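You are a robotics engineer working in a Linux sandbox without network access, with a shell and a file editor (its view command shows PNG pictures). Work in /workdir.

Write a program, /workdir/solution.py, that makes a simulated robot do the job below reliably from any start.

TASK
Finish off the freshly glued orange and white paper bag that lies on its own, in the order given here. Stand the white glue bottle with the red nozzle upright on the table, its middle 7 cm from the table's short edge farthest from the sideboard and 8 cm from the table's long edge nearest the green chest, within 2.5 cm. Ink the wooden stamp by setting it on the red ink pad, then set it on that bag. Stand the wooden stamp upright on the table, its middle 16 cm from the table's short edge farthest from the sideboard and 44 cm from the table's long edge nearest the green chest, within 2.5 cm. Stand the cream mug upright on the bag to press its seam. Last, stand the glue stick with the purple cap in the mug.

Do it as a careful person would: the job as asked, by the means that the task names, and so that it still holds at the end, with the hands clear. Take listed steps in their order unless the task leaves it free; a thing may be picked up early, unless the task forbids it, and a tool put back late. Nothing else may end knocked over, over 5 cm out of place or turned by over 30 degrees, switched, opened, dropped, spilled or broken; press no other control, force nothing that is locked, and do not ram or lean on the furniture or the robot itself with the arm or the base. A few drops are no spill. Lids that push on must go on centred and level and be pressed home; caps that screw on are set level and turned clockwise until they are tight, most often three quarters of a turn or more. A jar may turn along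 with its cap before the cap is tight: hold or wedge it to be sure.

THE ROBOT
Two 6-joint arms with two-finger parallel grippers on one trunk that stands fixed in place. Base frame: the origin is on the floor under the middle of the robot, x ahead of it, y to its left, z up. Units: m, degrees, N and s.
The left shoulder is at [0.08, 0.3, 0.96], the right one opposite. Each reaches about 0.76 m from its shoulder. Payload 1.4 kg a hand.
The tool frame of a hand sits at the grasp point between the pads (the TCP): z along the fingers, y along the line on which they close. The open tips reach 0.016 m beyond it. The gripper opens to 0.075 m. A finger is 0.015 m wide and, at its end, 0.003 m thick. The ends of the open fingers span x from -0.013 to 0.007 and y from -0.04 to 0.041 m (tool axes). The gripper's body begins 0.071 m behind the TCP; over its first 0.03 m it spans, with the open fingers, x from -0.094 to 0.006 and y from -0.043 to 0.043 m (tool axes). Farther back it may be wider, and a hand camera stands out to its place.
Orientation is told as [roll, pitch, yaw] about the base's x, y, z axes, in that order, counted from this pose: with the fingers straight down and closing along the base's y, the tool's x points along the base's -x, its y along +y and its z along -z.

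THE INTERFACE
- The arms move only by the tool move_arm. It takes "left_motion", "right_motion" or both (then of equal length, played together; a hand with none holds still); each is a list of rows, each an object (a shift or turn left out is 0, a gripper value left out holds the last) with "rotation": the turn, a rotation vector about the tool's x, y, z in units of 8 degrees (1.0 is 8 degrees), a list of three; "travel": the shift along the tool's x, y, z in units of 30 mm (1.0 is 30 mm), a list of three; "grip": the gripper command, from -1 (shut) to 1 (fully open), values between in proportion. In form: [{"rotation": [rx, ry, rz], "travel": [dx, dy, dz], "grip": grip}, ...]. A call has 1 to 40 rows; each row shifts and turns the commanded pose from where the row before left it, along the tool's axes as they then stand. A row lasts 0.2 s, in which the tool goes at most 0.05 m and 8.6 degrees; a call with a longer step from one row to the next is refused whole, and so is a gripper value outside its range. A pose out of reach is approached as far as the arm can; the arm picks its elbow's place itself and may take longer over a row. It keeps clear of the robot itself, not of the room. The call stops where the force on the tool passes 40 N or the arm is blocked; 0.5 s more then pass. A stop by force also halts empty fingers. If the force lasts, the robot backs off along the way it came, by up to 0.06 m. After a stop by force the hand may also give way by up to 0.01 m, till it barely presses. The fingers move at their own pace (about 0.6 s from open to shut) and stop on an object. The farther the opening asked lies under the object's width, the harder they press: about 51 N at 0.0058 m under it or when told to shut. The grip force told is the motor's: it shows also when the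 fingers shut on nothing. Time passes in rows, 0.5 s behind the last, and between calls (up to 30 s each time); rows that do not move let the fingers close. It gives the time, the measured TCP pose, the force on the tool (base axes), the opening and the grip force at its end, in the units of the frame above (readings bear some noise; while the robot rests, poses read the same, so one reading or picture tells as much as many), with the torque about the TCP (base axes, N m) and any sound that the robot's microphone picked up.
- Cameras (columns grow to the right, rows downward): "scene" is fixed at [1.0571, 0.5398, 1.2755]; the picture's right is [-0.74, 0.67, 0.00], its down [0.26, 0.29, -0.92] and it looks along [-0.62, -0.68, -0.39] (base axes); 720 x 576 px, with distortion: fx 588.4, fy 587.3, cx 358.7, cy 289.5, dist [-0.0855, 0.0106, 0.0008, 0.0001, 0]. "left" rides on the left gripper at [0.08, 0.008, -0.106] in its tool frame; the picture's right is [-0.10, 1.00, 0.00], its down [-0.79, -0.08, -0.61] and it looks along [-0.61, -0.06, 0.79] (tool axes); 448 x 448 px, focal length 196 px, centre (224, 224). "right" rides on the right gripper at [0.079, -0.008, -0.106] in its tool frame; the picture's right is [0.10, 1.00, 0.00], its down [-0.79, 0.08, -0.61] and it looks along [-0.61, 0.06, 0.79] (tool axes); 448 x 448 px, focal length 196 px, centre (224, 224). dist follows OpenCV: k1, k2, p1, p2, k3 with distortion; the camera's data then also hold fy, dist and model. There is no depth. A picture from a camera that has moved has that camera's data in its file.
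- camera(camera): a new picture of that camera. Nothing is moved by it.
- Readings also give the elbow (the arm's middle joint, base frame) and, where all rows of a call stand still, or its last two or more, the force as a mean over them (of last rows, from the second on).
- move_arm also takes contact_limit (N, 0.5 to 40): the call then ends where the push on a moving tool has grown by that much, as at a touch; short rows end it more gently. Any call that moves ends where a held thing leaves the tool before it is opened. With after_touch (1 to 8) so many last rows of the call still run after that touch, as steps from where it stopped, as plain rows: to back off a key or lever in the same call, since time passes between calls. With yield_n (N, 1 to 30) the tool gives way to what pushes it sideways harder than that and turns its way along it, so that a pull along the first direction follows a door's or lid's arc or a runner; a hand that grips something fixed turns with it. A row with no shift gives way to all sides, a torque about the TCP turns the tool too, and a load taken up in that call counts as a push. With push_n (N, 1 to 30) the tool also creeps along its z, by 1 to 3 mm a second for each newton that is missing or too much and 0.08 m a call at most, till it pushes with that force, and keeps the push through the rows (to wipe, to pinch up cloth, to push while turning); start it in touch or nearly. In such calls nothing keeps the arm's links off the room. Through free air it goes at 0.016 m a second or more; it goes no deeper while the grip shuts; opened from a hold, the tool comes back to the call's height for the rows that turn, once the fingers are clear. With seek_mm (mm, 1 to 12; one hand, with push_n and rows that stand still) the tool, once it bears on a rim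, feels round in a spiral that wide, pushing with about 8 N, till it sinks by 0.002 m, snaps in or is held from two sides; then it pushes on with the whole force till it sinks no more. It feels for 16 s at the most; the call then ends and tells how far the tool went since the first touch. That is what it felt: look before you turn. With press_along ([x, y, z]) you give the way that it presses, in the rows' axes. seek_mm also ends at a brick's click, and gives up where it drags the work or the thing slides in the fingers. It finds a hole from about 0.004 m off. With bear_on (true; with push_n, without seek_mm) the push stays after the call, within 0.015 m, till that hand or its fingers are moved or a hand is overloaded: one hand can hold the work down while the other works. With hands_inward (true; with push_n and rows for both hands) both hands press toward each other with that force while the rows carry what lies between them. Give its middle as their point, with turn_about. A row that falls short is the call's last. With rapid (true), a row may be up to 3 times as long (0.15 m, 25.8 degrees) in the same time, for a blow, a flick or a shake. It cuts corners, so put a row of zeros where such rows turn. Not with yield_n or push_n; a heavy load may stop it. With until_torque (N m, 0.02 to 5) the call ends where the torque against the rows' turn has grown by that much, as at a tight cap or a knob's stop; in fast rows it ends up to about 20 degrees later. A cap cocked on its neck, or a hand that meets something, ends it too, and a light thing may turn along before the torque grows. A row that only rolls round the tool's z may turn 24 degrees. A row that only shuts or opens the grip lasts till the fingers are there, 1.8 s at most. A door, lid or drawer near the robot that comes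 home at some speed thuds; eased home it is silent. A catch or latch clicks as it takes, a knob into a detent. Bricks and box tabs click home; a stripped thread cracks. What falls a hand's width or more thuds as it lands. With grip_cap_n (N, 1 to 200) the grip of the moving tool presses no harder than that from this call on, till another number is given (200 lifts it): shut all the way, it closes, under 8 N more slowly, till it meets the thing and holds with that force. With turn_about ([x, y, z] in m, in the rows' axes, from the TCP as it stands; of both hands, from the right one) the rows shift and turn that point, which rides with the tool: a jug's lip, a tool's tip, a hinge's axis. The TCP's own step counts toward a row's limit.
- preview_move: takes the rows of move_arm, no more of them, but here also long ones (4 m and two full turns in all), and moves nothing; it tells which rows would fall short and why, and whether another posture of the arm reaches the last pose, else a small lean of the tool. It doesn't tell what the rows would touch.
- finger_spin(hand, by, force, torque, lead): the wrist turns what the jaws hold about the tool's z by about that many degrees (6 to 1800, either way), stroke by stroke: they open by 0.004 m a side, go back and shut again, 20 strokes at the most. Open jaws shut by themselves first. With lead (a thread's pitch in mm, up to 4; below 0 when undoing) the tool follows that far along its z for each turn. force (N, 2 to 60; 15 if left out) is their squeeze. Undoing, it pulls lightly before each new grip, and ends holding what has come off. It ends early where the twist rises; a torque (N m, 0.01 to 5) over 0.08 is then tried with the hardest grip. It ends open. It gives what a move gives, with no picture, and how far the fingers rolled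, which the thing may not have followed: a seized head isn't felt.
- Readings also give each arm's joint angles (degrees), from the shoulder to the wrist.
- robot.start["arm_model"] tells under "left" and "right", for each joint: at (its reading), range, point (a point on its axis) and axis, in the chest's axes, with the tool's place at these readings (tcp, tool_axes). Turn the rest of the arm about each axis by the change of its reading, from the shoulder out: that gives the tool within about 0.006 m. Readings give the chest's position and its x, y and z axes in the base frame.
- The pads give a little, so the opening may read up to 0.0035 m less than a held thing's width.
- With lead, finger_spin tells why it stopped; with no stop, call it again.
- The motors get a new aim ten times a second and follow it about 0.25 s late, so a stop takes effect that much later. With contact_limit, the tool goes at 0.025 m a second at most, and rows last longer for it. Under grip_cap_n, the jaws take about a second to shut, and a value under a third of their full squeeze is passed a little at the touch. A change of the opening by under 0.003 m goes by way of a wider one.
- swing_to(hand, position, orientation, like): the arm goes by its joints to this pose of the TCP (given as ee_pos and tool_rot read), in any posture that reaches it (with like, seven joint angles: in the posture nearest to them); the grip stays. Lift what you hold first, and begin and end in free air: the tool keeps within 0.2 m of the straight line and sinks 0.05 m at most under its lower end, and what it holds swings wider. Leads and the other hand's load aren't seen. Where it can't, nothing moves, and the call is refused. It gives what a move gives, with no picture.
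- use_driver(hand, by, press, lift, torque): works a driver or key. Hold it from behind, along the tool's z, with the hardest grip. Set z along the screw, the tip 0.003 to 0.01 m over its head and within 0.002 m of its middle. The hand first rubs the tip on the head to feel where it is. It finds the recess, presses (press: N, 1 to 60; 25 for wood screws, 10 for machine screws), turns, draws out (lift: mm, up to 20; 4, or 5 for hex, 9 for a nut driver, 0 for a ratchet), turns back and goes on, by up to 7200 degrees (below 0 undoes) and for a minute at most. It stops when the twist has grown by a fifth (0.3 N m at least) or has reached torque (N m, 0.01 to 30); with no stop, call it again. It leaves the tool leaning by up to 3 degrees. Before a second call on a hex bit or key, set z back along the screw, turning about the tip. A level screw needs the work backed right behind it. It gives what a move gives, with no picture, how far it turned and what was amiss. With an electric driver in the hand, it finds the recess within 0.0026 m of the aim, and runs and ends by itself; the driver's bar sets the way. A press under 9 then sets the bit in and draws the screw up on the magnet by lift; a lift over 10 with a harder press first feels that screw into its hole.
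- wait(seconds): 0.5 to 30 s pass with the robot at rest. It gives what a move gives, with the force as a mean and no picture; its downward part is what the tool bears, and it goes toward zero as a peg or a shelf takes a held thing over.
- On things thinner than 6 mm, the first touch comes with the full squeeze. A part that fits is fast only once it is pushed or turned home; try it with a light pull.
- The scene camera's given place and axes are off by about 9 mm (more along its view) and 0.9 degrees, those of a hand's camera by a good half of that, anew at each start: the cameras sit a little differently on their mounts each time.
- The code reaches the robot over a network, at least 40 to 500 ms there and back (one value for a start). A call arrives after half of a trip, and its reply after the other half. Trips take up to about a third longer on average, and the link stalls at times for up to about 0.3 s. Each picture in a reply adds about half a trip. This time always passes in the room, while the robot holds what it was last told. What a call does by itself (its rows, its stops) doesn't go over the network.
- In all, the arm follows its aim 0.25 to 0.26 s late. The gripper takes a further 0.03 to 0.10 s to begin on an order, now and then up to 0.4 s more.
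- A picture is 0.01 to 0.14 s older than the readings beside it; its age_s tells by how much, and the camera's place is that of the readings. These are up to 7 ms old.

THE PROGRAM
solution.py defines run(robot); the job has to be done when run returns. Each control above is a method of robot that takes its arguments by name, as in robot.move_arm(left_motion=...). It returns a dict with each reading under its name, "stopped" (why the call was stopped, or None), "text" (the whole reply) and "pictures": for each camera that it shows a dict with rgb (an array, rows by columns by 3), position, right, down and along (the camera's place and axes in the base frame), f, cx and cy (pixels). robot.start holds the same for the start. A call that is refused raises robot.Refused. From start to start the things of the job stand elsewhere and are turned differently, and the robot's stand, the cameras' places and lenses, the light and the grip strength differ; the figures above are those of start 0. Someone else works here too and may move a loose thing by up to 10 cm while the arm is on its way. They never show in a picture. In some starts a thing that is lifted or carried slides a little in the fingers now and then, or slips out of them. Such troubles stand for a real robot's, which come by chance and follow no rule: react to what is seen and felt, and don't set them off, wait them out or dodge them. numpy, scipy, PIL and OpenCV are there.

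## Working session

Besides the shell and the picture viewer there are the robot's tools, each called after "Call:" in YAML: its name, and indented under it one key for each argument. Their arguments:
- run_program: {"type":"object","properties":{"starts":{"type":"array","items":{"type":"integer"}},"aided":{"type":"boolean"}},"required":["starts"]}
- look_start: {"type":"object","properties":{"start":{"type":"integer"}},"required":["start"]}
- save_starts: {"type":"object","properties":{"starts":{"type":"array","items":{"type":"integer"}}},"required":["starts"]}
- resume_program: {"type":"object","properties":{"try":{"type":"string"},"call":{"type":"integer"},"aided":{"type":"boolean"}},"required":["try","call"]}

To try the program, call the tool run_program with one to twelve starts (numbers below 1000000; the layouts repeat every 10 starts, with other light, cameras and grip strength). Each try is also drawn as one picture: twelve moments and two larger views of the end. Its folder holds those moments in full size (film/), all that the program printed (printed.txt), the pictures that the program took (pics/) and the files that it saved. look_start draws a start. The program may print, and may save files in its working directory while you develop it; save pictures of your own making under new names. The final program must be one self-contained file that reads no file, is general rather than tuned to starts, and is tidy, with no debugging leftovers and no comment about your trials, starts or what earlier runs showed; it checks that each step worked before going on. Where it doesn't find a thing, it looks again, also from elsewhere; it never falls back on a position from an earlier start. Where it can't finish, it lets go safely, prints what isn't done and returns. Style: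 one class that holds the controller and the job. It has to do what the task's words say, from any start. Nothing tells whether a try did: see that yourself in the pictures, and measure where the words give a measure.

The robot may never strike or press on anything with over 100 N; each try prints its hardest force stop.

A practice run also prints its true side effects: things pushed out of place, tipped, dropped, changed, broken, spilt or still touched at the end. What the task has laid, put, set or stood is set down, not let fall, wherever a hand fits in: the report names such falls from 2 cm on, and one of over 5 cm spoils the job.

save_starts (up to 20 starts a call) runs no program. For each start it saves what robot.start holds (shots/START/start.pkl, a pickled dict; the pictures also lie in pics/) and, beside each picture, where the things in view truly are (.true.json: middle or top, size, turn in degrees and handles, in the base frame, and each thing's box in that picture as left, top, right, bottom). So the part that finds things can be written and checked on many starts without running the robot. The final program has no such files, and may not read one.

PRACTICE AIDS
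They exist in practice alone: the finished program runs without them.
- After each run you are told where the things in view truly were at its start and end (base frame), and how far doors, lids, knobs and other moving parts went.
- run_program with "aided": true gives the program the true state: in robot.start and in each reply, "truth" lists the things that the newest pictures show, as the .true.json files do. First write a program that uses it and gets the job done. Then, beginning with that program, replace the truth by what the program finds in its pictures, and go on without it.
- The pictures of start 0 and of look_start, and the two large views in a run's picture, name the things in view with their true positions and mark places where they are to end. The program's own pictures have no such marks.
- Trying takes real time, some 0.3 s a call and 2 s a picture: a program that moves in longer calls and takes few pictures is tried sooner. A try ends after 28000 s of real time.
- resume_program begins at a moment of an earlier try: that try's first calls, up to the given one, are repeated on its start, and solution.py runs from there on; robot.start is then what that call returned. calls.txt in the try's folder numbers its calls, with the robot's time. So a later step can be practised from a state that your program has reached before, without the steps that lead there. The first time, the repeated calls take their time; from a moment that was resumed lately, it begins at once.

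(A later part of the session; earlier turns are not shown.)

Call:
run_program:
  starts: [8350,8351,8352,8353,8354,8355,8356,8357,8358,8359]

```text
start 8350: the program ran to its end; ended at 353 s after 184 calls; force stops 0; side effects: none; picture: runs/021_start8350/film.png
truly, at the start (base frame, m): glue bottle middle [0.403, -0.238, 0.765], turned -87.0 degrees; rubber stamp middle [0.71, 0.074, 0.789], turned 0.0 degrees; ink pad top [0.653, -0.023, 0.764], turned -90.0 degrees; folded bag blank middle [0.379, -0.047, 0.751], its own corners [[0.348, 0.037, 0.751], [0.345, -0.112, 0.751], [0.33, -0.125, 0.751], [0.334, 0.038, 0.751]], 49% lying open; mug middle [0.759, -0.274, 0.797], turned 8.0 degrees; glue stick middle [0.531, -0.273, 0.798], turned 109.0 degrees; pressed-flat bag blank middle [0.422, 0.299, 0.754], its own corners [[0.517, 0.281, 0.754], [0.398, 0.393, 0.754], [0.327, 0.317, 0.754], [0.447, 0.206, 0.754]], 100% lying open; glue cap middle [0.354, -0.24, 0.765], turned -87.0 degrees; printed sheet middle [0.425, 0.254, 0.753], its own corners [[0.326, 0.372, 0.753], [0.298, 0.164, 0.753], [0.524, 0.135, 0.752], [0.552, 0.343, 0.752]], 100% lying open; printed sheet middle [0.426, 0.252, 0.753], its own corners [[0.326, 0.371, 0.753], [0.3, 0.162, 0.753], [0.526, 0.134, 0.753], [0.552, 0.343, 0.753]], 100% lying open; printed sheet middle [0.43, 0.256, 0.752], its own corners [[0.333, 0.377, 0.752], [0.302, 0.17, 0.752], [0.527, 0.136, 0.752], [0.558, 0.343, 0.751]], 100% lying open; printed sheet middle [0.428, 0.251, 0.752], its own corners [[0.327, 0.369, 0.752], [0.303, 0.16, 0.752], [0.529, 0.134, 0.752], [0.553, 0.343, 0.752]], 100% lying open; glue nozzle middle [0.335, -0.242, 0.765], turned to -0.0 degrees (shut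 0.0, open 180.0); printed sheet middle [0.43, 0.248, 0.751], its own corners [[0.332, 0.368, 0.751], [0.302, 0.16, 0.751], [0.528, 0.129, 0.751], [0.558, 0.337, 0.751]], 100% lying open; printed sheet middle [0.419, 0.244, 0.75], its own corners [[0.314, 0.358, 0.75], [0.297, 0.149, 0.75], [0.524, 0.131, 0.75], [0.541, 0.34, 0.75]], 100% lying open; plain sheet middle [0.413, 0.433, 0.808], its own corners [[0.288, 0.411, 0.797], [0.477, 0.322, 0.811], [0.539, 0.455, 0.799], [0.349, 0.544, 0.812]], 100% lying open
truly, at the end (base frame, m): glue bottle middle [0.372, -0.24, 0.799], turned 166.0 degrees; rubber stamp middle [0.73, -0.146, 0.789], turned -73.0 degrees; ink pad top [0.653, -0.023, 0.764], turned -90.0 degrees; folded bag blank middle [0.379, -0.047, 0.75], its own corners [[0.348, 0.037, 0.751], [0.346, -0.112, 0.751], [0.331, -0.126, 0.751], [0.334, 0.037, 0.751]], 49% lying open; mug middle [0.379, -0.029, 0.798], turned 112.0 degrees; glue stick middle [0.381, -0.051, 0.806], turned 174.0 degrees; plain sheet middle [0.413, 0.433, 0.808], its own corners [[0.288, 0.411, 0.797], [0.477, 0.322, 0.811], [0.539, 0.455, 0.799], [0.349, 0.544, 0.812]], 100% lying open; glue nozzle middle [0.371, -0.239, 0.868], turned to 0.0 degrees (shut 0.0, open 180.0); glue cap middle [0.372, -0.24, 0.849], turned 166.0 degrees; drink sachet middle [0.491, 0.414, 0.798], turned -91.0 degrees; drink sachet middle [0.49, 0.412, 0.789], turned -94.0 degrees; drink sachet middle [0.489, 0.414, 0.781], turned -88.0 degrees; drink sachet middle [0.488, 0.412, 0.773], turned -91.0 degrees; wafer pack middle [0.502, 0.52, 0.77], turned -25.0 degrees; drink sachet middle [0.487, 0.414, 0.764], turned -94.0 degrees; wooden bowl middle [0.51, 0.502, 0.781], turned -90.0 degrees
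truly, parts that move: glue nozzle turns from 0 (shut) to 180 (open) degrees: -0 at the start, -0 to -0 on the way, 0 at the end

start 8351: the program ran to its end; ended at 288 s after 191 calls; force stops 0; side effects: none; picture: runs/021_start8351/film.png
truly, at the start (base frame, m): glue bottle middle [0.488, 0.082, 0.765], turned -42.0 degrees; rubber stamp middle [0.513, 0.534, 0.789], turned 45.0 degrees; ink pad top [0.513, 0.411, 0.764], turned -45.0 degrees; folded bag blank middle [0.337, 0.199, 0.751], its own corners [[0.255, 0.237, 0.751], [0.358, 0.13, 0.751], [0.357, 0.109, 0.751], [0.245, 0.228, 0.751]], 49% lying open; mug middle [0.691, 0.244, 0.797], turned -50.0 degrees; glue stick middle [0.568, 0.128, 0.798], turned -155.0 degrees; top blank of the fanned pile middle [0.267, 0.443, 0.769], its own corners [[0.179, 0.426, 0.771], [0.325, 0.399, 0.769], [0.336, 0.382, 0.77], [0.176, 0.412, 0.772]], 52% lying open; pressed-flat bag blank middle [0.262, 0.442, 0.768], its own corners [[0.174, 0.402, 0.77], [0.335, 0.38, 0.768], [0.349, 0.481, 0.763], [0.188, 0.504, 0.766]], 100% lying open; pressed-flat bag blank middle [0.232, 0.392, 0.757], its own corners [[0.191, 0.305, 0.757], [0.329, 0.392, 0.756], [0.274, 0.479, 0.754], [0.136, 0.392, 0.756]], 100% lying open; pressed-flat bag blank middle [0.241, 0.391, 0.755], its own corners [[0.233, 0.295, 0.753], [0.33, 0.426, 0.754], [0.248, 0.487, 0.754], [0.151, 0.357, 0.756]], 100% lying open; pressed-flat bag blank middle [0.251, 0.442, 0.764], its own corners [[0.171, 0.388, 0.766], [0.334, 0.393, 0.764], [0.331, 0.496, 0.758], [0.168, 0.491, 0.762]], 100% lying open; pressed-flat bag blank middle [0.251, 0.451, 0.766], its own corners [[0.166, 0.405, 0.768], [0.328, 0.393, 0.766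], [0.336, 0.496, 0.76], [0.173, 0.508, 0.763]], 100% lying open; pressed-flat bag blank middle [0.237, 0.438, 0.763], its own corners [[0.158, 0.383, 0.764], [0.321, 0.39, 0.764], [0.317, 0.492, 0.758], [0.154, 0.486, 0.76]], 100% lying open; pressed-flat bag blank middle [0.225, 0.359, 0.754], its own corners [[0.219, 0.262, 0.752], [0.314, 0.394, 0.754], [0.231, 0.455, 0.754], [0.135, 0.323, 0.755]], 100% lying open; pressed-flat bag blank middle [0.226, 0.428, 0.761], its own corners [[0.148, 0.37, 0.762], [0.311, 0.382, 0.762], [0.303, 0.485, 0.757], [0.141, 0.473, 0.757]], 100% lying open; pressed-flat bag blank middle [0.226, 0.423, 0.76], its own corners [[0.155, 0.358, 0.761], [0.315, 0.387, 0.761], [0.297, 0.488, 0.756], [0.137, 0.459, 0.757]], 100% lying open
truly, at the end (base frame, m): glue bottle middle [0.468, 0.055, 0.799], turned 11.0 degrees; rubber stamp middle [0.654, 0.376, 0.789], turned -28.0 degrees; ink pad top [0.513, 0.411, 0.764], turned -45.0 degrees; folded bag blank middle [0.338, 0.202, 0.75], its own corners [[0.257, 0.241, 0.751], [0.36, 0.133, 0.751], [0.359, 0.113, 0.751], [0.247, 0.231, 0.751]], 51% lying open; mug middle [0.329, 0.193, 0.798], turned -124.0 degrees; glue stick middle [0.334, 0.212, 0.806], turned -166.0 degrees; pressed-flat bag blank middle [0.27, 0.471, 0.765], its own corners [[0.184, 0.426, 0.769], [0.347, 0.412, 0.765], [0.356, 0.515, 0.759], [0.193, 0.529, 0.764]], 100% lying open; top blank of the fanned pile middle [0.267, 0.443, 0.769], its own corners [[0.179, 0.426, 0.771], [0.325, 0.399, 0.769], [0.336, 0.382, 0.77], [0.176, 0.412, 0.772]], 52% lying open; pressed-flat bag blank middle [0.262, 0.442, 0.768], its own corners [[0.174, 0.402, 0.77], [0.335, 0.38, 0.768], [0.349, 0.481, 0.763], [0.188,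 0.504, 0.766]], 100% lying open; pressed-flat bag blank middle [0.287, 0.484, 0.762], its own corners [[0.21, 0.426, 0.767], [0.373, 0.439, 0.76], [0.364, 0.542, 0.755], [0.202, 0.529, 0.761]], 100% lying open; pressed-flat bag blank middle [0.251, 0.442, 0.764], its own corners [[0.171, 0.388, 0.766], [0.334, 0.393, 0.764], [0.331, 0.496, 0.758], [0.168, 0.491, 0.762]], 100% lying open; pressed-flat bag blank middle [0.237, 0.438, 0.763], its own corners [[0.158, 0.383, 0.764], [0.321, 0.39, 0.764], [0.317, 0.492, 0.758], [0.154, 0.486, 0.76]], 100% lying open; pressed-flat bag blank middle [0.226, 0.428, 0.761], its own corners [[0.148, 0.37, 0.762], [0.311, 0.382, 0.762], [0.303, 0.485, 0.757], [0.141, 0.473, 0.757]], 100% lying open; pressed-flat bag blank middle [0.226, 0.423, 0.76], its own corners [[0.155, 0.358, 0.761], [0.315, 0.387, 0.761], [0.297, 0.488, 0.756], [0.137, 0.459, 0.757]], 100% lying open; pressed-flat bag blank middle [0.229, 0.421, 0.759], its own corners [[0.16, 0.353, 0.76], [0.32, 0.387, 0.759], [0.298, 0.488, 0.755], [0.139, 0.454, 0.756]], 100% lying open; pressed-flat bag blank middle [0.231, 0.42, 0.758], its own corners [[0.165, 0.349, 0.759], [0.323, 0.39, 0.758], [0.297, 0.49, 0.754], [0.139, 0.449, 0.755]], 100% lying open
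truly, parts that move: glue nozzle turns from 0 (shut) to 180 (open) degrees: -0 at the start, -0 to -0 on the way, 0 at the end

start 8352: the program ran to its end; ended at 381 s after 194 calls; force stops 0; side effects: none; picture: runs/021_start8352/film.png
truly, at the start (base frame, m): glue bottle middle [0.353, -0.188, 0.765], turned -87.0 degrees; rubber stamp middle [0.642, 0.116, 0.789], turned 0.0 degrees; ink pad top [0.603, 0.027, 0.764], turned -90.0 degrees; folded bag blank middle [0.329, 0.003, 0.751], its own corners [[0.298, 0.087, 0.751], [0.295, -0.062, 0.751], [0.28, -0.075, 0.751], [0.284, 0.088, 0.751]], 49% lying open; mug middle [0.674, -0.219, 0.797], turned -1.0 degrees; glue stick middle [0.374, -0.124, 0.798], turned -112.0 degrees; glue nozzle middle [0.285, -0.192, 0.765], turned to -0.0 degrees (shut 0.0, open 180.0); glue cap middle [0.304, -0.19, 0.765], turned -87.0 degrees; printed sheet middle [0.376, 0.302, 0.753], its own corners [[0.276, 0.421, 0.753], [0.25, 0.212, 0.753], [0.476, 0.184, 0.753], [0.502, 0.393, 0.753]], 100% lying open; printed sheet middle [0.375, 0.303, 0.753], its own corners [[0.276, 0.422, 0.753], [0.248, 0.214, 0.753], [0.474, 0.184, 0.752], [0.502, 0.393, 0.752]], 100% lying open; printed sheet middle [0.369, 0.294, 0.75], its own corners [[0.264, 0.408, 0.75], [0.247, 0.199, 0.75], [0.474, 0.181, 0.75], [0.491, 0.39, 0.75]], 100% lying open; printed sheet middle [0.378, 0.301, 0.752], its own corners [[0.277, 0.419, 0.752], [0.253, 0.21, 0.752], [0.479, 0.184, 0.752], [0.503, 0.393, 0.752]], 100% lying open; pressed-flat bag blank middle [0.372, 0.349, 0.754], its own corners [[0.467, 0.331, 0.754], [0.348, 0.442, 0.754], [0.278, 0.367, 0.754], [0.397, 0.256, 0.754]], 100% lying open; printed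 sheet middle [0.38, 0.306, 0.752], its own corners [[0.283, 0.427, 0.752], [0.252, 0.219, 0.752], [0.477, 0.186, 0.752], [0.508, 0.393, 0.751]], 100% lying open; plain sheet middle [0.363, 0.483, 0.808], its own corners [[0.238, 0.461, 0.797], [0.427, 0.372, 0.811], [0.489, 0.505, 0.799], [0.299, 0.594, 0.812]], 100% lying open; pressed-flat bag blank middle [0.42, 0.256, 0.761], its own corners [[0.324, 0.263, 0.763], [0.455, 0.167, 0.762], [0.516, 0.249, 0.757], [0.385, 0.346, 0.758]], 100% lying open
truly, at the end (base frame, m): glue bottle middle [0.318, -0.189, 0.799], turned 46.0 degrees; rubber stamp middle [0.679, -0.099, 0.789], turned -168.0 degrees; ink pad top [0.603, 0.027, 0.764], turned -90.0 degrees; folded bag blank middle [0.33, 0.005, 0.75], its own corners [[0.3, 0.09, 0.751], [0.296, -0.059, 0.751], [0.281, -0.073, 0.751], [0.286, 0.09, 0.751]], 50% lying open; mug middle [0.347, 0.025, 0.798], turned 58.0 degrees; glue stick middle [0.336, 0.007, 0.806], turned -116.0 degrees; plain sheet middle [0.363, 0.483, 0.808], its own corners [[0.238, 0.461, 0.797], [0.427, 0.372, 0.811], [0.489, 0.505, 0.799], [0.299, 0.594, 0.812]], 100% lying open; drink sachet middle [0.441, 0.464, 0.798], turned -91.0 degrees; drink sachet middle [0.44, 0.462, 0.789], turned -94.0 degrees; wafer pack middle [0.452, 0.57, 0.77], turned -25.0 degrees; wooden bowl middle [0.46, 0.552, 0.781], turned -90.0 degrees; pressed-flat bag blank middle [0.372, 0.349, 0.754], its own corners [[0.467, 0.331, 0.754], [0.348, 0.442, 0.754], [0.278, 0.367, 0.754], [0.397, 0.256, 0.754]], 100% lying open; wooden stick middle [0.512, 0.629, 0.82], turned -22.0 degrees; glue nozzle middle [0.319, -0.189, 0.868], turned to 0.0 degrees (shut 0.0, open 180.0); printed sheet middle [0.376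, 0.302, 0.753], its own corners [[0.276, 0.421, 0.753], [0.25, 0.212, 0.753], [0.476, 0.184, 0.753], [0.502, 0.393, 0.753]], 100% lying open; printed sheet middle [0.38, 0.306, 0.752], its own corners [[0.283, 0.427, 0.752], [0.252, 0.219, 0.752], [0.477, 0.186, 0.752], [0.508, 0.393, 0.751]], 100% lying open
truly, parts that move: glue nozzle turns from 0 (shut) to 180 (open) degrees: -0 at the start, -0 to -0 on the way, 0 at the end

start 8353: the program ran to its end; ended at 335 s after 190 calls; force stops 0; side effects: none; picture: runs/021_start8353/film.png
truly, at the start (base frame, m): glue bottle middle [0.353, -0.288, 0.765], turned -87.0 degrees; rubber stamp middle [0.6, 0.02, 0.789], turned 0.0 degrees; ink pad top [0.603, -0.073, 0.764], turned -90.0 degrees; folded bag blank middle [0.329, -0.097, 0.751], its own corners [[0.298, -0.013, 0.751], [0.295, -0.162, 0.751], [0.28, -0.175, 0.751], [0.284, -0.012, 0.751]], 49% lying open; mug middle [0.594, -0.314, 0.797], turned 85.0 degrees; glue stick middle [0.451, -0.341, 0.798], turned -92.0 degrees; plain sheet middle [0.363, 0.383, 0.808], its own corners [[0.238, 0.361, 0.797], [0.427, 0.272, 0.811], [0.489, 0.405, 0.799], [0.299, 0.494, 0.812]], 100% lying open; glue nozzle middle [0.285, -0.292, 0.765], turned to -0.0 degrees (shut 0.0, open 180.0); glue cap middle [0.304, -0.29, 0.765], turned -87.0 degrees; drink sachet middle [0.441, 0.364, 0.798], turned -91.0 degrees; drink sachet middle [0.44, 0.362, 0.789], turned -94.0 degrees; pressed-flat bag blank middle [0.372, 0.249, 0.754], its own corners [[0.467, 0.231, 0.754], [0.348, 0.342, 0.754], [0.278, 0.267, 0.754], [0.397, 0.156, 0.754]], 100% lying open; drink sachet middle [0.439, 0.364, 0.781], turned -88.0 degrees; drink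 sachet middle [0.438, 0.362, 0.773], turned -91.0 degrees; printed sheet middle [0.375, 0.203, 0.753], its own corners [[0.276, 0.322, 0.753], [0.248, 0.114, 0.753], [0.474, 0.084, 0.752], [0.502, 0.293, 0.752]], 100% lying open; printed sheet middle [0.376, 0.202, 0.753], its own corners [[0.276, 0.321, 0.753], [0.25, 0.112, 0.753], [0.476, 0.084, 0.753], [0.502, 0.293, 0.753]], 100% lying open
truly, at the end (base frame, m): glue bottle middle [0.32, -0.29, 0.799], turned 15.0 degrees; rubber stamp middle [0.678, -0.2, 0.789], turned -120.0 degrees; ink pad top [0.603, -0.073, 0.764], turned -90.0 degrees; folded bag blank middle [0.329, -0.097, 0.75], its own corners [[0.299, -0.012, 0.751], [0.295, -0.161, 0.751], [0.28, -0.175, 0.751], [0.285, -0.012, 0.751]], 49% lying open; mug middle [0.321, -0.083, 0.798], turned 122.0 degrees; glue stick middle [0.33, -0.098, 0.806], turned -19.0 degrees; glue nozzle middle [0.32, -0.29, 0.868], turned to 0.0 degrees (shut 0.0, open 180.0); plain sheet middle [0.363, 0.383, 0.808], its own corners [[0.238, 0.361, 0.797], [0.427, 0.272, 0.811], [0.489, 0.405, 0.799], [0.299, 0.494, 0.812]], 100% lying open; glue cap middle [0.32, -0.29, 0.849], turned 15.0 degrees; cracker pack middle [0.378, 0.455, 0.777], turned -15.0 degrees; wafer pack middle [0.452, 0.47, 0.77], turned -25.0 degrees; drink sachet middle [0.441, 0.364, 0.798], turned -91.0 degrees; wooden bowl middle [0.46, 0.452, 0.781], turned -90.0 degrees; drink sachet middle [0.44, 0.362, 0.789], turned -94.0 degrees; drink sachet middle [0.439, 0.364, 0.781], turned -88.0 degrees; drink sachet middle [0.438, 0.362, 0.773], turned -91.0 degrees
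truly, parts that move: glue nozzle turns from 0 (shut) to 180 (open) degrees: -0 at the start, -0 to -0 on the way, 0 at the end

start 8354: the program ran to its end; ended at 301 s after 197 calls; force stops 0; side effects: none; picture: runs/021_start8354/film.png
truly, at the start (base frame, m): glue bottle middle [0.403, -0.288, 0.765], turned -87.0 degrees; rubber stamp middle [0.675, 0.018, 0.789], turned 0.0 degrees; ink pad top [0.653, -0.073, 0.764], turned -90.0 degrees; folded bag blank middle [0.379, -0.097, 0.751], its own corners [[0.348, -0.013, 0.751], [0.345, -0.162, 0.751], [0.33, -0.175, 0.751], [0.334, -0.012, 0.751]], 49% lying open; mug middle [0.753, -0.319, 0.797], turned 19.0 degrees; glue stick middle [0.488, -0.274, 0.798], turned 10.0 degrees; plain sheet middle [0.413, 0.383, 0.808], its own corners [[0.288, 0.361, 0.797], [0.477, 0.272, 0.811], [0.539, 0.405, 0.799], [0.349, 0.494, 0.812]], 100% lying open; glue cap middle [0.354, -0.29, 0.765], turned -87.0 degrees; glue nozzle middle [0.335, -0.292, 0.765], turned to -0.0 degrees (shut 0.0, open 180.0); pressed-flat bag blank middle [0.422, 0.249, 0.754], its own corners [[0.517, 0.231, 0.754], [0.398, 0.343, 0.754], [0.327, 0.267, 0.754], [0.447, 0.156, 0.754]], 100% lying open; drink sachet middle [0.491, 0.364, 0.798], turned -91.0 degrees; printed sheet middle [0.425, 0.204, 0.753], its own corners [[0.326, 0.322, 0.753], [0.298, 0.114, 0.753], [0.524, 0.085, 0.752], [0.552, 0.293, 0.752]], 100% lying open; printed sheet middle [0.43, 0.206, 0.752], its own corners [[0.333, 0.327, 0.752], [0.302, 0.12, 0.752], [0.527, 0.086, 0.752], [0.558, 0.293, 0.751]], 100% lying open; printed sheet middle [0.426, 0.202, 0.753], its own corners [[0.326, 0.321, 0.753], [0.3, 0.112, 0.753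], [0.526, 0.084, 0.753], [0.552, 0.293, 0.753]], 100% lying open; printed sheet middle [0.428, 0.201, 0.752], its own corners [[0.327, 0.319, 0.752], [0.303, 0.11, 0.752], [0.529, 0.084, 0.752], [0.553, 0.293, 0.752]], 100% lying open; printed sheet middle [0.419, 0.194, 0.75], its own corners [[0.314, 0.308, 0.75], [0.297, 0.099, 0.75], [0.524, 0.081, 0.75], [0.541, 0.29, 0.75]], 100% lying open
truly, at the end (base frame, m): glue bottle middle [0.373, -0.29, 0.799], turned 166.0 degrees; rubber stamp middle [0.73, -0.198, 0.789], turned -42.0 degrees; ink pad top [0.653, -0.073, 0.764], turned -90.0 degrees; folded bag blank middle [0.378, -0.097, 0.75], its own corners [[0.348, -0.013, 0.751], [0.344, -0.162, 0.751], [0.329, -0.175, 0.751], [0.334, -0.012, 0.751]], 49% lying open; mug middle [0.37, -0.079, 0.798], turned 123.0 degrees; glue stick middle [0.378, -0.094, 0.806], turned 31.0 degrees; glue nozzle middle [0.373, -0.29, 0.868], turned to 0.0 degrees (shut 0.0, open 180.0); glue cap middle [0.373, -0.29, 0.849], turned 166.0 degrees; plain sheet middle [0.413, 0.383, 0.808], its own corners [[0.288, 0.361, 0.797], [0.477, 0.272, 0.811], [0.539, 0.405, 0.799], [0.349, 0.494, 0.812]], 100% lying open; wafer pack middle [0.502, 0.47, 0.77], turned -25.0 degrees; drink sachet middle [0.491, 0.364, 0.798], turned -91.0 degrees; wooden bowl middle [0.51, 0.452, 0.781], turned -90.0 degrees; wooden stick middle [0.562, 0.529, 0.82], turned -22.0 degrees; open bag blank middle [0.419, 0.739, 0.751], its own corners [[0.31, 0.819, 0.759], [0.342, 0.647, 0.759], [0.532, 0.664, 0.75], [0.527, 0.827, 0.75]], 100% lying open; pressed-flat bag blank middle [0.422, 0.249, 0.754], its own corners [[0.517, 0.231, 0.754], [0.398, 0.343, 0.754], [0.327, 0.267, 0.754], [0.447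, 0.156, 0.754]], 100% lying open; fruit bread pack middle [0.581, 0.523, 0.78], turned 45.0 degrees
truly, parts that move: glue nozzle turns from 0 (shut) to 180 (open) degrees: -0 at the start, -0 to -0 on the way, 0 at the end

start 8355: the program ran to its end; ended at 337 s after 194 calls; force stops 0; side effects: none; picture: runs/021_start8355/film.png
truly, at the start (base frame, m): glue bottle middle [0.353, -0.188, 0.765], turned -87.0 degrees; rubber stamp middle [0.629, 0.111, 0.789], turned 0.0 degrees; ink pad top [0.603, 0.027, 0.764], turned -90.0 degrees; folded bag blank middle [0.329, 0.003, 0.751], its own corners [[0.298, 0.087, 0.751], [0.295, -0.062, 0.751], [0.28, -0.075, 0.751], [0.284, 0.088, 0.751]], 49% lying open; mug middle [0.639, -0.21, 0.797], turned -78.0 degrees; glue stick middle [0.503, -0.225, 0.798], turned -139.0 degrees; glue nozzle middle [0.285, -0.192, 0.765], turned to -0.0 degrees (shut 0.0, open 180.0); glue cap middle [0.304, -0.19, 0.765], turned -87.0 degrees; printed sheet middle [0.376, 0.302, 0.753], its own corners [[0.276, 0.421, 0.753], [0.25, 0.212, 0.753], [0.476, 0.184, 0.753], [0.502, 0.393, 0.753]], 100% lying open; printed sheet middle [0.375, 0.303, 0.753], its own corners [[0.276, 0.422, 0.753], [0.248, 0.214, 0.753], [0.474, 0.184, 0.752], [0.502, 0.393, 0.752]], 100% lying open; printed sheet middle [0.369, 0.294, 0.75], its own corners [[0.264, 0.408, 0.75], [0.247, 0.199, 0.75], [0.474, 0.181, 0.75], [0.491, 0.39, 0.75]], 100% lying open; printed sheet middle [0.378, 0.301, 0.752], its own corners [[0.277, 0.419, 0.752], [0.253, 0.21, 0.752], [0.479, 0.184, 0.752], [0.503, 0.393, 0.752]], 100% lying open; printed sheet middle [0.38, 0.306, 0.752], its own corners [[0.283, 0.427, 0.752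], [0.252, 0.219, 0.752], [0.477, 0.186, 0.752], [0.508, 0.393, 0.751]], 100% lying open; pressed-flat bag blank middle [0.372, 0.349, 0.754], its own corners [[0.467, 0.331, 0.754], [0.348, 0.442, 0.754], [0.278, 0.367, 0.754], [0.397, 0.256, 0.754]], 100% lying open; plain sheet middle [0.363, 0.483, 0.808], its own corners [[0.238, 0.461, 0.797], [0.427, 0.372, 0.811], [0.489, 0.505, 0.799], [0.299, 0.594, 0.812]], 100% lying open; pressed-flat bag blank middle [0.412, 0.243, 0.761], its own corners [[0.317, 0.257, 0.762], [0.44, 0.15, 0.762], [0.507, 0.228, 0.757], [0.384, 0.335, 0.757]], 100% lying open
truly, at the end (base frame, m): glue bottle middle [0.32, -0.19, 0.799], turned -180.0 degrees; rubber stamp middle [0.678, -0.094, 0.789], turned 167.0 degrees; ink pad top [0.603, 0.027, 0.764], turned -90.0 degrees; folded bag blank middle [0.331, 0.005, 0.75], its own corners [[0.298, 0.089, 0.751], [0.299, -0.06, 0.751], [0.283, -0.074, 0.751], [0.284, 0.089, 0.751]], 48% lying open; mug middle [0.346, -0.009, 0.798], turned -57.0 degrees; glue stick middle [0.338, 0.005, 0.806], turned -60.0 degrees; plain sheet middle [0.363, 0.483, 0.808], its own corners [[0.238, 0.461, 0.797], [0.427, 0.372, 0.811], [0.489, 0.505, 0.799], [0.299, 0.594, 0.812]], 100% lying open; cracker pack middle [0.378, 0.555, 0.777], turned -15.0 degrees; drink sachet middle [0.441, 0.464, 0.798], turned -91.0 degrees; drink sachet middle [0.44, 0.462, 0.789], turned -94.0 degrees; wafer pack middle [0.452, 0.57, 0.77], turned -25.0 degrees; pressed-flat bag blank middle [0.372, 0.349, 0.754], its own corners [[0.467, 0.331, 0.754], [0.348, 0.442, 0.754], [0.278, 0.367, 0.754], [0.397, 0.256, 0.754]], 100% lying open; wooden bowl middle [0.46, 0.552, 0.781], turned -90.0 degrees; glue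 nozzle middle [0.319, -0.19, 0.868], turned to 0.0 degrees (shut 0.0, open 180.0); glue cap middle [0.32, -0.19, 0.849], turned -180.0 degrees; wooden stick middle [0.512, 0.629, 0.82], turned -22.0 degrees
truly, parts that move: glue nozzle turns from 0 (shut) to 180 (open) degrees: -0 at the start, -0 to -0 on the way, 0 at the end

start 8356: the program ran to its end; ended at 362 s after 185 calls; force stops 0; side effects: none; picture: runs/021_start8356/film.png
truly, at the start (base frame, m): glue bottle middle [0.353, -0.238, 0.765], turned -87.0 degrees; rubber stamp middle [0.66, 0.063, 0.789], turned 0.0 degrees; ink pad top [0.603, -0.023, 0.764], turned -90.0 degrees; folded bag blank middle [0.329, -0.047, 0.751], its own corners [[0.298, 0.037, 0.751], [0.295, -0.112, 0.751], [0.28, -0.125, 0.751], [0.284, 0.038, 0.751]], 49% lying open; mug middle [0.726, -0.254, 0.797], turned -40.0 degrees; glue stick middle [0.496, -0.281, 0.798], turned -143.0 degrees; plain sheet middle [0.363, 0.433, 0.808], its own corners [[0.238, 0.411, 0.797], [0.427, 0.322, 0.811], [0.489, 0.455, 0.799], [0.299, 0.544, 0.812]], 100% lying open; glue nozzle middle [0.285, -0.242, 0.765], turned to -0.0 degrees (shut 0.0, open 180.0); glue cap middle [0.304, -0.24, 0.765], turned -87.0 degrees; pressed-flat bag blank middle [0.372, 0.299, 0.754], its own corners [[0.467, 0.281, 0.754], [0.348, 0.392, 0.754], [0.278, 0.317, 0.754], [0.397, 0.206, 0.754]], 100% lying open; printed sheet middle [0.376, 0.252, 0.753], its own corners [[0.276, 0.371, 0.753], [0.25, 0.162, 0.753], [0.476, 0.134, 0.753], [0.502, 0.343, 0.753]], 100% lying open; printed sheet middle [0.375, 0.253, 0.753], its own corners [[0.276, 0.372, 0.753], [0.248, 0.164, 0.753], [0.474, 0.134, 0.752],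 [0.502, 0.343, 0.752]], 100% lying open; drink sachet middle [0.441, 0.414, 0.798], turned -91.0 degrees; printed sheet middle [0.378, 0.251, 0.752], its own corners [[0.277, 0.369, 0.752], [0.253, 0.16, 0.752], [0.479, 0.134, 0.752], [0.503, 0.343, 0.752]], 100% lying open; printed sheet middle [0.38, 0.256, 0.752], its own corners [[0.283, 0.377, 0.752], [0.252, 0.169, 0.752], [0.477, 0.136, 0.752], [0.508, 0.343, 0.751]], 100% lying open; printed sheet middle [0.369, 0.244, 0.75], its own corners [[0.264, 0.358, 0.75], [0.247, 0.149, 0.75], [0.474, 0.131, 0.75], [0.491, 0.34, 0.75]], 100% lying open
truly, at the end (base frame, m): glue bottle middle [0.32, -0.242, 0.799], turned 179.0 degrees; rubber stamp middle [0.681, -0.153, 0.789], turned -1.0 degrees; ink pad top [0.603, -0.023, 0.764], turned -90.0 degrees; folded bag blank middle [0.329, -0.049, 0.75], its own corners [[0.3, 0.037, 0.751], [0.294, -0.112, 0.751], [0.279, -0.126, 0.751], [0.286, 0.037, 0.751]], 50% lying open; mug middle [0.339, -0.029, 0.798], turned 72.0 degrees; glue stick middle [0.332, -0.048, 0.806], turned -140.0 degrees; plain sheet middle [0.363, 0.433, 0.808], its own corners [[0.238, 0.411, 0.797], [0.427, 0.322, 0.811], [0.489, 0.455, 0.799], [0.299, 0.544, 0.812]], 100% lying open; drink sachet middle [0.441, 0.414, 0.798], turned -91.0 degrees; drink sachet middle [0.44, 0.412, 0.789], turned -94.0 degrees; drink sachet middle [0.439, 0.414, 0.781], turned -88.0 degrees; glue nozzle middle [0.319, -0.242, 0.868], turned to 0.0 degrees (shut 0.0, open 180.0); drink sachet middle [0.438, 0.412, 0.773], turned -91.0 degrees; wafer pack middle [0.452, 0.52, 0.77], turned -25.0 degrees; glue cap middle [0.32, -0.242, 0.849], turned 179.0 degrees; wooden bowl middle [0.46, 0.502, 0.781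], turned -90.0 degrees; drink sachet middle [0.437, 0.414, 0.764], turned -94.0 degrees
truly, parts that move: glue nozzle turns from 0 (shut) to 180 (open) degrees: -0 at the start, -0 to -0 on the way, 0 at the end

start 8357: the program ran to its end; ended at 313 s after 191 calls; force stops 0; side effects: none; picture: runs/021_start8357/film.png
truly, at the start (base frame, m): glue bottle middle [0.353, -0.238, 0.765], turned -87.0 degrees; rubber stamp middle [0.704, 0.064, 0.789], turned 0.0 degrees; ink pad top [0.603, -0.023, 0.764], turned -90.0 degrees; folded bag blank middle [0.329, -0.047, 0.751], its own corners [[0.298, 0.037, 0.751], [0.295, -0.112, 0.751], [0.28, -0.125, 0.751], [0.284, 0.038, 0.751]], 49% lying open; mug middle [0.689, -0.252, 0.797], turned 162.0 degrees; glue stick middle [0.49, -0.283, 0.798], turned -23.0 degrees; plain sheet middle [0.363, 0.433, 0.808], its own corners [[0.238, 0.411, 0.797], [0.427, 0.322, 0.811], [0.489, 0.455, 0.799], [0.299, 0.544, 0.812]], 100% lying open; glue nozzle middle [0.285, -0.242, 0.765], turned to -0.0 degrees (shut 0.0, open 180.0); glue cap middle [0.304, -0.24, 0.765], turned -87.0 degrees; pressed-flat bag blank middle [0.372, 0.299, 0.754], its own corners [[0.467, 0.281, 0.754], [0.348, 0.392, 0.754], [0.278, 0.317, 0.754], [0.397, 0.206, 0.754]], 100% lying open; printed sheet middle [0.376, 0.252, 0.753], its own corners [[0.276, 0.371, 0.753], [0.25, 0.162, 0.753], [0.476, 0.134, 0.753], [0.502, 0.343, 0.753]], 100% lying open; printed sheet middle [0.375, 0.253, 0.753], its own corners [[0.276, 0.372, 0.753], [0.248, 0.164, 0.753], [0.474, 0.134, 0.752], [0.502, 0.343, 0.752]], 100% lying open; printed sheet middle [0.38, 0.256, 0.752], its own corners [[0.283, 0.377, 0.752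], [0.252, 0.169, 0.752], [0.477, 0.136, 0.752], [0.508, 0.343, 0.751]], 100% lying open; drink sachet middle [0.441, 0.414, 0.798], turned -91.0 degrees; printed sheet middle [0.369, 0.244, 0.75], its own corners [[0.264, 0.358, 0.75], [0.247, 0.149, 0.75], [0.474, 0.131, 0.75], [0.491, 0.34, 0.75]], 100% lying open; drink sachet middle [0.44, 0.412, 0.789], turned -94.0 degrees
truly, at the end (base frame, m): glue bottle middle [0.322, -0.24, 0.799], turned 179.0 degrees; rubber stamp middle [0.676, -0.151, 0.789], turned -135.0 degrees; ink pad top [0.603, -0.023, 0.764], turned -90.0 degrees; folded bag blank middle [0.331, -0.052, 0.75], its own corners [[0.299, 0.032, 0.751], [0.298, -0.117, 0.751], [0.283, -0.131, 0.751], [0.285, 0.032, 0.751]], 49% lying open; mug middle [0.324, -0.037, 0.798], turned 122.0 degrees; glue stick middle [0.331, -0.052, 0.806], turned 18.0 degrees; plain sheet middle [0.363, 0.433, 0.808], its own corners [[0.238, 0.411, 0.797], [0.427, 0.322, 0.811], [0.489, 0.455, 0.799], [0.299, 0.544, 0.812]], 100% lying open; drink sachet middle [0.441, 0.414, 0.798], turned -91.0 degrees; glue nozzle middle [0.321, -0.24, 0.868], turned to 0.0 degrees (shut 0.0, open 180.0); wooden bowl middle [0.46, 0.502, 0.781], turned -90.0 degrees; glue cap middle [0.322, -0.24, 0.849], turned 179.0 degrees; wooden stick middle [0.512, 0.579, 0.82], turned -22.0 degrees; pressed-flat bag blank middle [0.372, 0.299, 0.754], its own corners [[0.467, 0.281, 0.754], [0.348, 0.392, 0.754], [0.278, 0.317, 0.754], [0.397, 0.206, 0.754]], 100% lying open; cake pack middle [0.539, 0.453, 0.781], turned -30.0 degrees; fruit bread pack middle [0.531, 0.573, 0.78], turned 45.0 degrees; printed sheet middle [0.376, 0.252, 0.753], its own corners [[0.276, 0.371, 0.753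], [0.25, 0.162, 0.753], [0.476, 0.134, 0.753], [0.502, 0.343, 0.753]], 100% lying open
truly, parts that move: glue nozzle turns from 0 (shut) to 180 (open) degrees: -0 at the start, -0 to -0 on the way, 0 at the end

start 8358: the program ran to its end; ended at 323 s after 214 calls; force stops 0; side effects: none; picture: runs/021_start8358/film.png
truly, at the start (base frame, m): glue bottle middle [0.303, -0.238, 0.765], turned -87.0 degrees; rubber stamp middle [0.547, 0.072, 0.789], turned 0.0 degrees; ink pad top [0.553, -0.023, 0.764], turned -90.0 degrees; folded bag blank middle [0.279, -0.047, 0.751], its own corners [[0.248, 0.037, 0.751], [0.245, -0.112, 0.751], [0.23, -0.125, 0.751], [0.234, 0.038, 0.751]], 49% lying open; mug middle [0.614, -0.266, 0.797], turned -94.0 degrees; glue stick middle [0.396, -0.237, 0.798], turned -138.0 degrees; drink sachet middle [0.391, 0.414, 0.798], turned -91.0 degrees; jar lid middle [0.453, -0.219, 0.775], turned 59.0 degrees; drink sachet middle [0.39, 0.412, 0.789], turned -94.0 degrees; pressed-flat bag blank middle [0.322, 0.299, 0.754], its own corners [[0.417, 0.281, 0.754], [0.298, 0.393, 0.754], [0.227, 0.317, 0.754], [0.347, 0.206, 0.754]], 100% lying open; drink sachet middle [0.389, 0.414, 0.781], turned -88.0 degrees; printed sheet middle [0.33, 0.256, 0.752], its own corners [[0.233, 0.377, 0.752], [0.202, 0.17, 0.752], [0.427, 0.136, 0.752], [0.458, 0.343, 0.751]], 100% lying open; pressed-flat bag blank middle [0.37, 0.206, 0.761], its own corners [[0.274, 0.213, 0.763], [0.405, 0.117, 0.762], [0.466, 0.2, 0.757], [0.335, 0.296, 0.758]], 100% lying open; printed sheet middle [0.326, 0.252, 0.753], its own corners [[0.226, 0.371, 0.753], [0.2, 0.162, 0.753], [0.426, 0.134, 0.753], [0.452, 0.343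, 0.753]], 100% lying open; printed sheet middle [0.328, 0.251, 0.752], its own corners [[0.227, 0.369, 0.752], [0.203, 0.16, 0.752], [0.429, 0.134, 0.752], [0.453, 0.343, 0.752]], 100% lying open; balm jar middle [0.453, -0.219, 0.764], turned 59.0 degrees
truly, at the end (base frame, m): glue bottle middle [0.273, -0.247, 0.799], turned -166.0 degrees; rubber stamp middle [0.627, -0.153, 0.789], turned -178.0 degrees; ink pad top [0.553, -0.023, 0.764], turned -90.0 degrees; folded bag blank middle [0.279, -0.047, 0.75], its own corners [[0.248, 0.037, 0.751], [0.245, -0.112, 0.751], [0.23, -0.125, 0.751], [0.234, 0.037, 0.751]], 49% lying open; mug middle [0.289, -0.059, 0.798], turned -65.0 degrees; glue stick middle [0.281, -0.043, 0.806], turned -91.0 degrees; plain sheet middle [0.313, 0.433, 0.808], its own corners [[0.188, 0.411, 0.797], [0.377, 0.322, 0.811], [0.439, 0.455, 0.799], [0.249, 0.544, 0.812]], 100% lying open; drink sachet middle [0.391, 0.414, 0.798], turned -91.0 degrees; drink sachet middle [0.39, 0.412, 0.789], turned -94.0 degrees; drink sachet middle [0.389, 0.414, 0.781], turned -88.0 degrees; drink sachet middle [0.388, 0.412, 0.773], turned -91.0 degrees; wooden bowl middle [0.41, 0.502, 0.781], turned -90.0 degrees; drink sachet middle [0.387, 0.414, 0.764], turned -94.0 degrees; glue nozzle middle [0.273, -0.247, 0.868], turned to 0.0 degrees (shut 0.0, open 180.0); glue cap middle [0.273, -0.247, 0.849], turned -166.0 degrees; cake pack middle [0.489, 0.453, 0.781], turned -30.0 degrees
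truly, parts that move: glue nozzle turns from 0 (shut) to 180 (open) degrees: -0 at the start, -0 to -0 on the way, 0 at the end

start 8359: the program ran to its end; ended at 296 s after 192 calls; force stops 0; side effects: none; picture: runs/021_start8359/film.png
truly, at the start (base frame, m): glue bottle middle [0.353, -0.238, 0.765], turned -87.0 degrees; rubber stamp middle [0.706, 0.068, 0.789], turned 0.0 degrees; ink pad top [0.603, -0.023, 0.764], turned -90.0 degrees; folded bag blank middle [0.329, -0.047, 0.751], its own corners [[0.298, 0.037, 0.751], [0.295, -0.112, 0.751], [0.28, -0.125, 0.751], [0.284, 0.038, 0.751]], 49% lying open; mug middle [0.661, -0.263, 0.797], turned -80.0 degrees; glue stick middle [0.581, -0.257, 0.798], turned -176.0 degrees; pressed-flat bag blank middle [0.372, 0.299, 0.754], its own corners [[0.467, 0.281, 0.754], [0.348, 0.393, 0.754], [0.277, 0.317, 0.754], [0.397, 0.206, 0.754]], 100% lying open; printed sheet middle [0.38, 0.256, 0.752], its own corners [[0.283, 0.377, 0.752], [0.252, 0.17, 0.752], [0.477, 0.136, 0.752], [0.508, 0.343, 0.751]], 100% lying open; printed sheet middle [0.376, 0.252, 0.753], its own corners [[0.276, 0.371, 0.753], [0.25, 0.162, 0.753], [0.476, 0.134, 0.753], [0.502, 0.343, 0.753]], 100% lying open; printed sheet middle [0.375, 0.254, 0.753], its own corners [[0.276, 0.372, 0.753], [0.248, 0.164, 0.753], [0.474, 0.135, 0.752], [0.502, 0.343, 0.752]], 100% lying open; printed sheet middle [0.378, 0.251, 0.752], its own corners [[0.277, 0.369, 0.752], [0.253, 0.16, 0.752], [0.479, 0.134, 0.752], [0.503, 0.343, 0.752]], 100% lying open; printed sheet middle [0.38, 0.248, 0.751], its own corners [[0.282, 0.368, 0.751], [0.252, 0.16, 0.751], [0.478, 0.129, 0.751], [0.508, 0.337, 0.751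]], 100% lying open; printed sheet middle [0.369, 0.244, 0.75], its own corners [[0.264, 0.358, 0.75], [0.247, 0.149, 0.75], [0.474, 0.131, 0.75], [0.491, 0.34, 0.75]], 100% lying open; drink sachet middle [0.441, 0.414, 0.798], turned -91.0 degrees; pressed-flat bag blank middle [0.42, 0.206, 0.761], its own corners [[0.324, 0.213, 0.763], [0.455, 0.117, 0.762], [0.516, 0.2, 0.757], [0.385, 0.296, 0.758]], 100% lying open; plain sheet middle [0.363, 0.433, 0.808], its own corners [[0.238, 0.411, 0.797], [0.427, 0.322, 0.811], [0.489, 0.455, 0.799], [0.299, 0.544, 0.812]], 100% lying open
truly, at the end (base frame, m): glue bottle middle [0.319, -0.241, 0.799], turned 179.0 degrees; rubber stamp middle [0.679, -0.156, 0.789], turned -28.0 degrees; ink pad top [0.603, -0.023, 0.764], turned -90.0 degrees; folded bag blank middle [0.323, -0.044, 0.75], its own corners [[0.292, 0.04, 0.751], [0.29, -0.109, 0.751], [0.274, -0.122, 0.751], [0.278, 0.041, 0.751]], 51% lying open; mug middle [0.343, -0.054, 0.798], turned -44.0 degrees; glue stick middle [0.331, -0.045, 0.806], turned -135.0 degrees; plain sheet middle [0.363, 0.433, 0.808], its own corners [[0.238, 0.411, 0.797], [0.427, 0.322, 0.811], [0.489, 0.455, 0.799], [0.299, 0.544, 0.812]], 100% lying open; glue nozzle middle [0.319, -0.241, 0.868], turned to 0.0 degrees (shut 0.0, open 180.0); glue cap middle [0.319, -0.241, 0.849], turned 179.0 degrees; wooden bowl middle [0.46, 0.502, 0.781], turned -90.0 degrees; pressed-flat bag blank middle [0.372, 0.299, 0.754], its own corners [[0.467, 0.281, 0.754], [0.348, 0.393, 0.754], [0.277, 0.317, 0.754], [0.397, 0.206, 0.754]], 100% lying open; printed sheet middle [0.375, 0.254, 0.753], its own corners [[0.276, 0.372, 0.753], [0.248, 0.164, 0.753], [0.474, 0.135, 0.752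], [0.502, 0.343, 0.752]], 100% lying open; printed sheet middle [0.38, 0.256, 0.752], its own corners [[0.283, 0.377, 0.752], [0.252, 0.17, 0.752], [0.477, 0.136, 0.752], [0.508, 0.343, 0.751]], 100% lying open; printed sheet middle [0.376, 0.252, 0.753], its own corners [[0.276, 0.371, 0.753], [0.25, 0.162, 0.753], [0.476, 0.134, 0.753], [0.502, 0.343, 0.753]], 100% lying open; printed sheet middle [0.378, 0.251, 0.752], its own corners [[0.277, 0.369, 0.752], [0.253, 0.16, 0.752], [0.479, 0.134, 0.752], [0.503, 0.343, 0.752]], 100% lying open; printed sheet middle [0.38, 0.248, 0.751], its own corners [[0.282, 0.368, 0.751], [0.252, 0.16, 0.751], [0.478, 0.129, 0.751], [0.508, 0.337, 0.751]], 100% lying open
truly, parts that move: glue nozzle turns from 0 (shut) to 180 (open) degrees: -0 at the start, -0 to -0 on the way, 0 at the end
```

```bash
cd /workdir; export OMP_NUM_THREADS=1; cat dev/y6.py; ls runs/021_start8350 | head; for s in runs/021_start*; do echo "$s printed: $(cat $s/printed.txt | head -3)"; done
python - <<'EOF'
import numpy as np
corner={0:(.29,-.31,0),1:(.459,-.049,45),2:(.24,-.26,0),3:(.24,-.36,0),4:(.29,-.36,0),5:(.24,-.26,0),6:(.24,-.31,0),7:(.24,-.31,0),8:(.19,-.31,0),9:(.24,-.31,0)}
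# bottle, stamp, bag start, bag end, mug (bbox), mug yaw, stick
E={8350:((.372,-.24),(.73,-.146),(.379,-.047),(.379,-.047),(.379,-.029),112,(.381,-.051)),
8351:((.468,.055),(.654,.376),(.337,.199),(.338,.202),(.329,.193),-124,(.334,.212)),
8352:((.318,-.189),(.679,-.099),(.329,.003),(.33,.005),(.347,.025),58,(.336,.007)),
8353:((.32,-.29),(.678,-.2),(.329,-.097),(.329,-.097),(.321,-.083),122,(.33,-.098)),
8354:((.373,-.29),(.73,-.198),(.379,-.097),(.378,-.097),(.37,-.079),123,(.378,-.094)),
8355:((.32,-.19),(.678,-.094),(.329,.003),(.331,.005),(.346,-.009),-57,(.338,.005)),
8356:((.32,-.242),(.681,-.153),(.329,-.047),(.329,-.049),(.339,-.029),72,(.332,-.048)),
8357:((.322,-.24),(.676,-.151),(.329,-.047),(.331,-.052),(.324,-.037),122,(.331,-.052)),
8358:((.273,-.247),(.627,-.153),(.279,-.047),(.279,-.047),(.289,-.059),-65,(.281,-.043)),
8359:((.319,-.241),(.679,-.156),(.329,-.047),(.323,-.044),(.343,-.054),-44,(.331,-.045))}
for s,(b,st,g0,g1,m,my,k) in E.items():
    x,y,a=corner[s%10];a=np.radians(a);R=np.array([[np.cos(a),-np.sin(a)],[np.sin(a),np.cos(a)]]);c=np.array([x,y])
    axis=np.array(m)-0.019*np.array([np.cos(np.radians(my)),np.sin(np.radians(my))])
    n=lambda v:round(1000*np.linalg.norm(v))
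    print(s,'bottle',n(b-(c+R@(.08,.07))),'stamp',n(st-(c+R@(.44,.16))),'bag slid',n(np.subtract(g1,g0)),'mug axis to bag middle',n(axis-g1),'stick to mug axis',n(k-axis),'mm')
EOF
timeout 300 python dev/y6.py 021 8350 8351 8352 8353 8354 && cp dev/a.png dev/order_021_a.png; timeout 300 python dev/y6.py 021 8355 8356 8357 8358 8359 && cp dev/a.png dev/order_021_b.png
```

```text
# for each run: the hand pictures that follow a long series of moves (releases), where red ink pad or bag is likely
import sys,glob,cv2,numpy as np
run=sys.argv[1]; rows=[]
for s in sys.argv[2:]:
    d=f'/workdir/runs/{run}_start{s}'; ims=[]; last=0
    for f in sorted(glob.glob(d+'/pics/*.png')):
        n=int(f.split('/')[-1][:3]); gap,last=n-last,n
        if 'scene' in f or n<65 or gap<6: continue
        im=cv2.resize(cv2.imread(f)[:290,70:378],(136,128),interpolation=cv2.INTER_AREA); cv2.putText(im,f'{s} {n}',(2,124),0,.4,(0,255,255),1); ims.append(im)
    rows.append(np.hstack(ims[:10]))
w=max(r.shape[1] for r in rows)
cv2.imwrite('/workdir/dev/a.png',np.vstack([np.pad(r,((0,2),(0,w-r.shape[1]),(0,0))) for r in rows]))
calls.txt
film
film.png
pics
printed.txt
solution.py
runs/021_start8350 printed: 
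runs/021_start8351 printed: 
runs/021_start8352 printed: 
runs/021_start8353 printed: 
runs/021_start8354 printed: 
runs/021_start8355 printed: 
runs/021_start8356 printed: 
runs/021_start8357 printed: 
runs/021_start8358 printed: 
runs/021_start8359 printed: 
8350 bottle 2 stamp 4 bag slid 0 mug axis to bag middle 7 stick to mug axis 7 mm
8351 bottle 3 stamp 3 bag slid 3 mug axis to bag middle 7 stick to mug axis 6 mm
8352 bottle 2 stamp 1 bag slid 2 mug axis to bag middle 8 stick to mug axis 2 mm
8353 bottle 0 stamp 2 bag slid 0 mug axis to bag middle 3 stick to mug axis 2 mm
8354 bottle 3 stamp 2 bag slid 1 mug axis to bag middle 3 stick to mug axis 3 mm
8355 bottle 0 stamp 6 bag slid 3 mug axis to bag middle 5 stick to mug axis 3 mm
8356 bottle 2 stamp 3 bag slid 2 mug axis to bag middle 5 stick to mug axis 1 mm
8357 bottle 2 stamp 4 bag slid 5 mug axis to bag middle 3 stick to mug axis 3 mm
8358 bottle 8 stamp 4 bag slid 0 mug axis to bag middle 6 stick to mug axis 1 mm
8359 bottle 1 stamp 6 bag slid 7 mug axis to bag middle 7 stick to mug axis 5 mm
```

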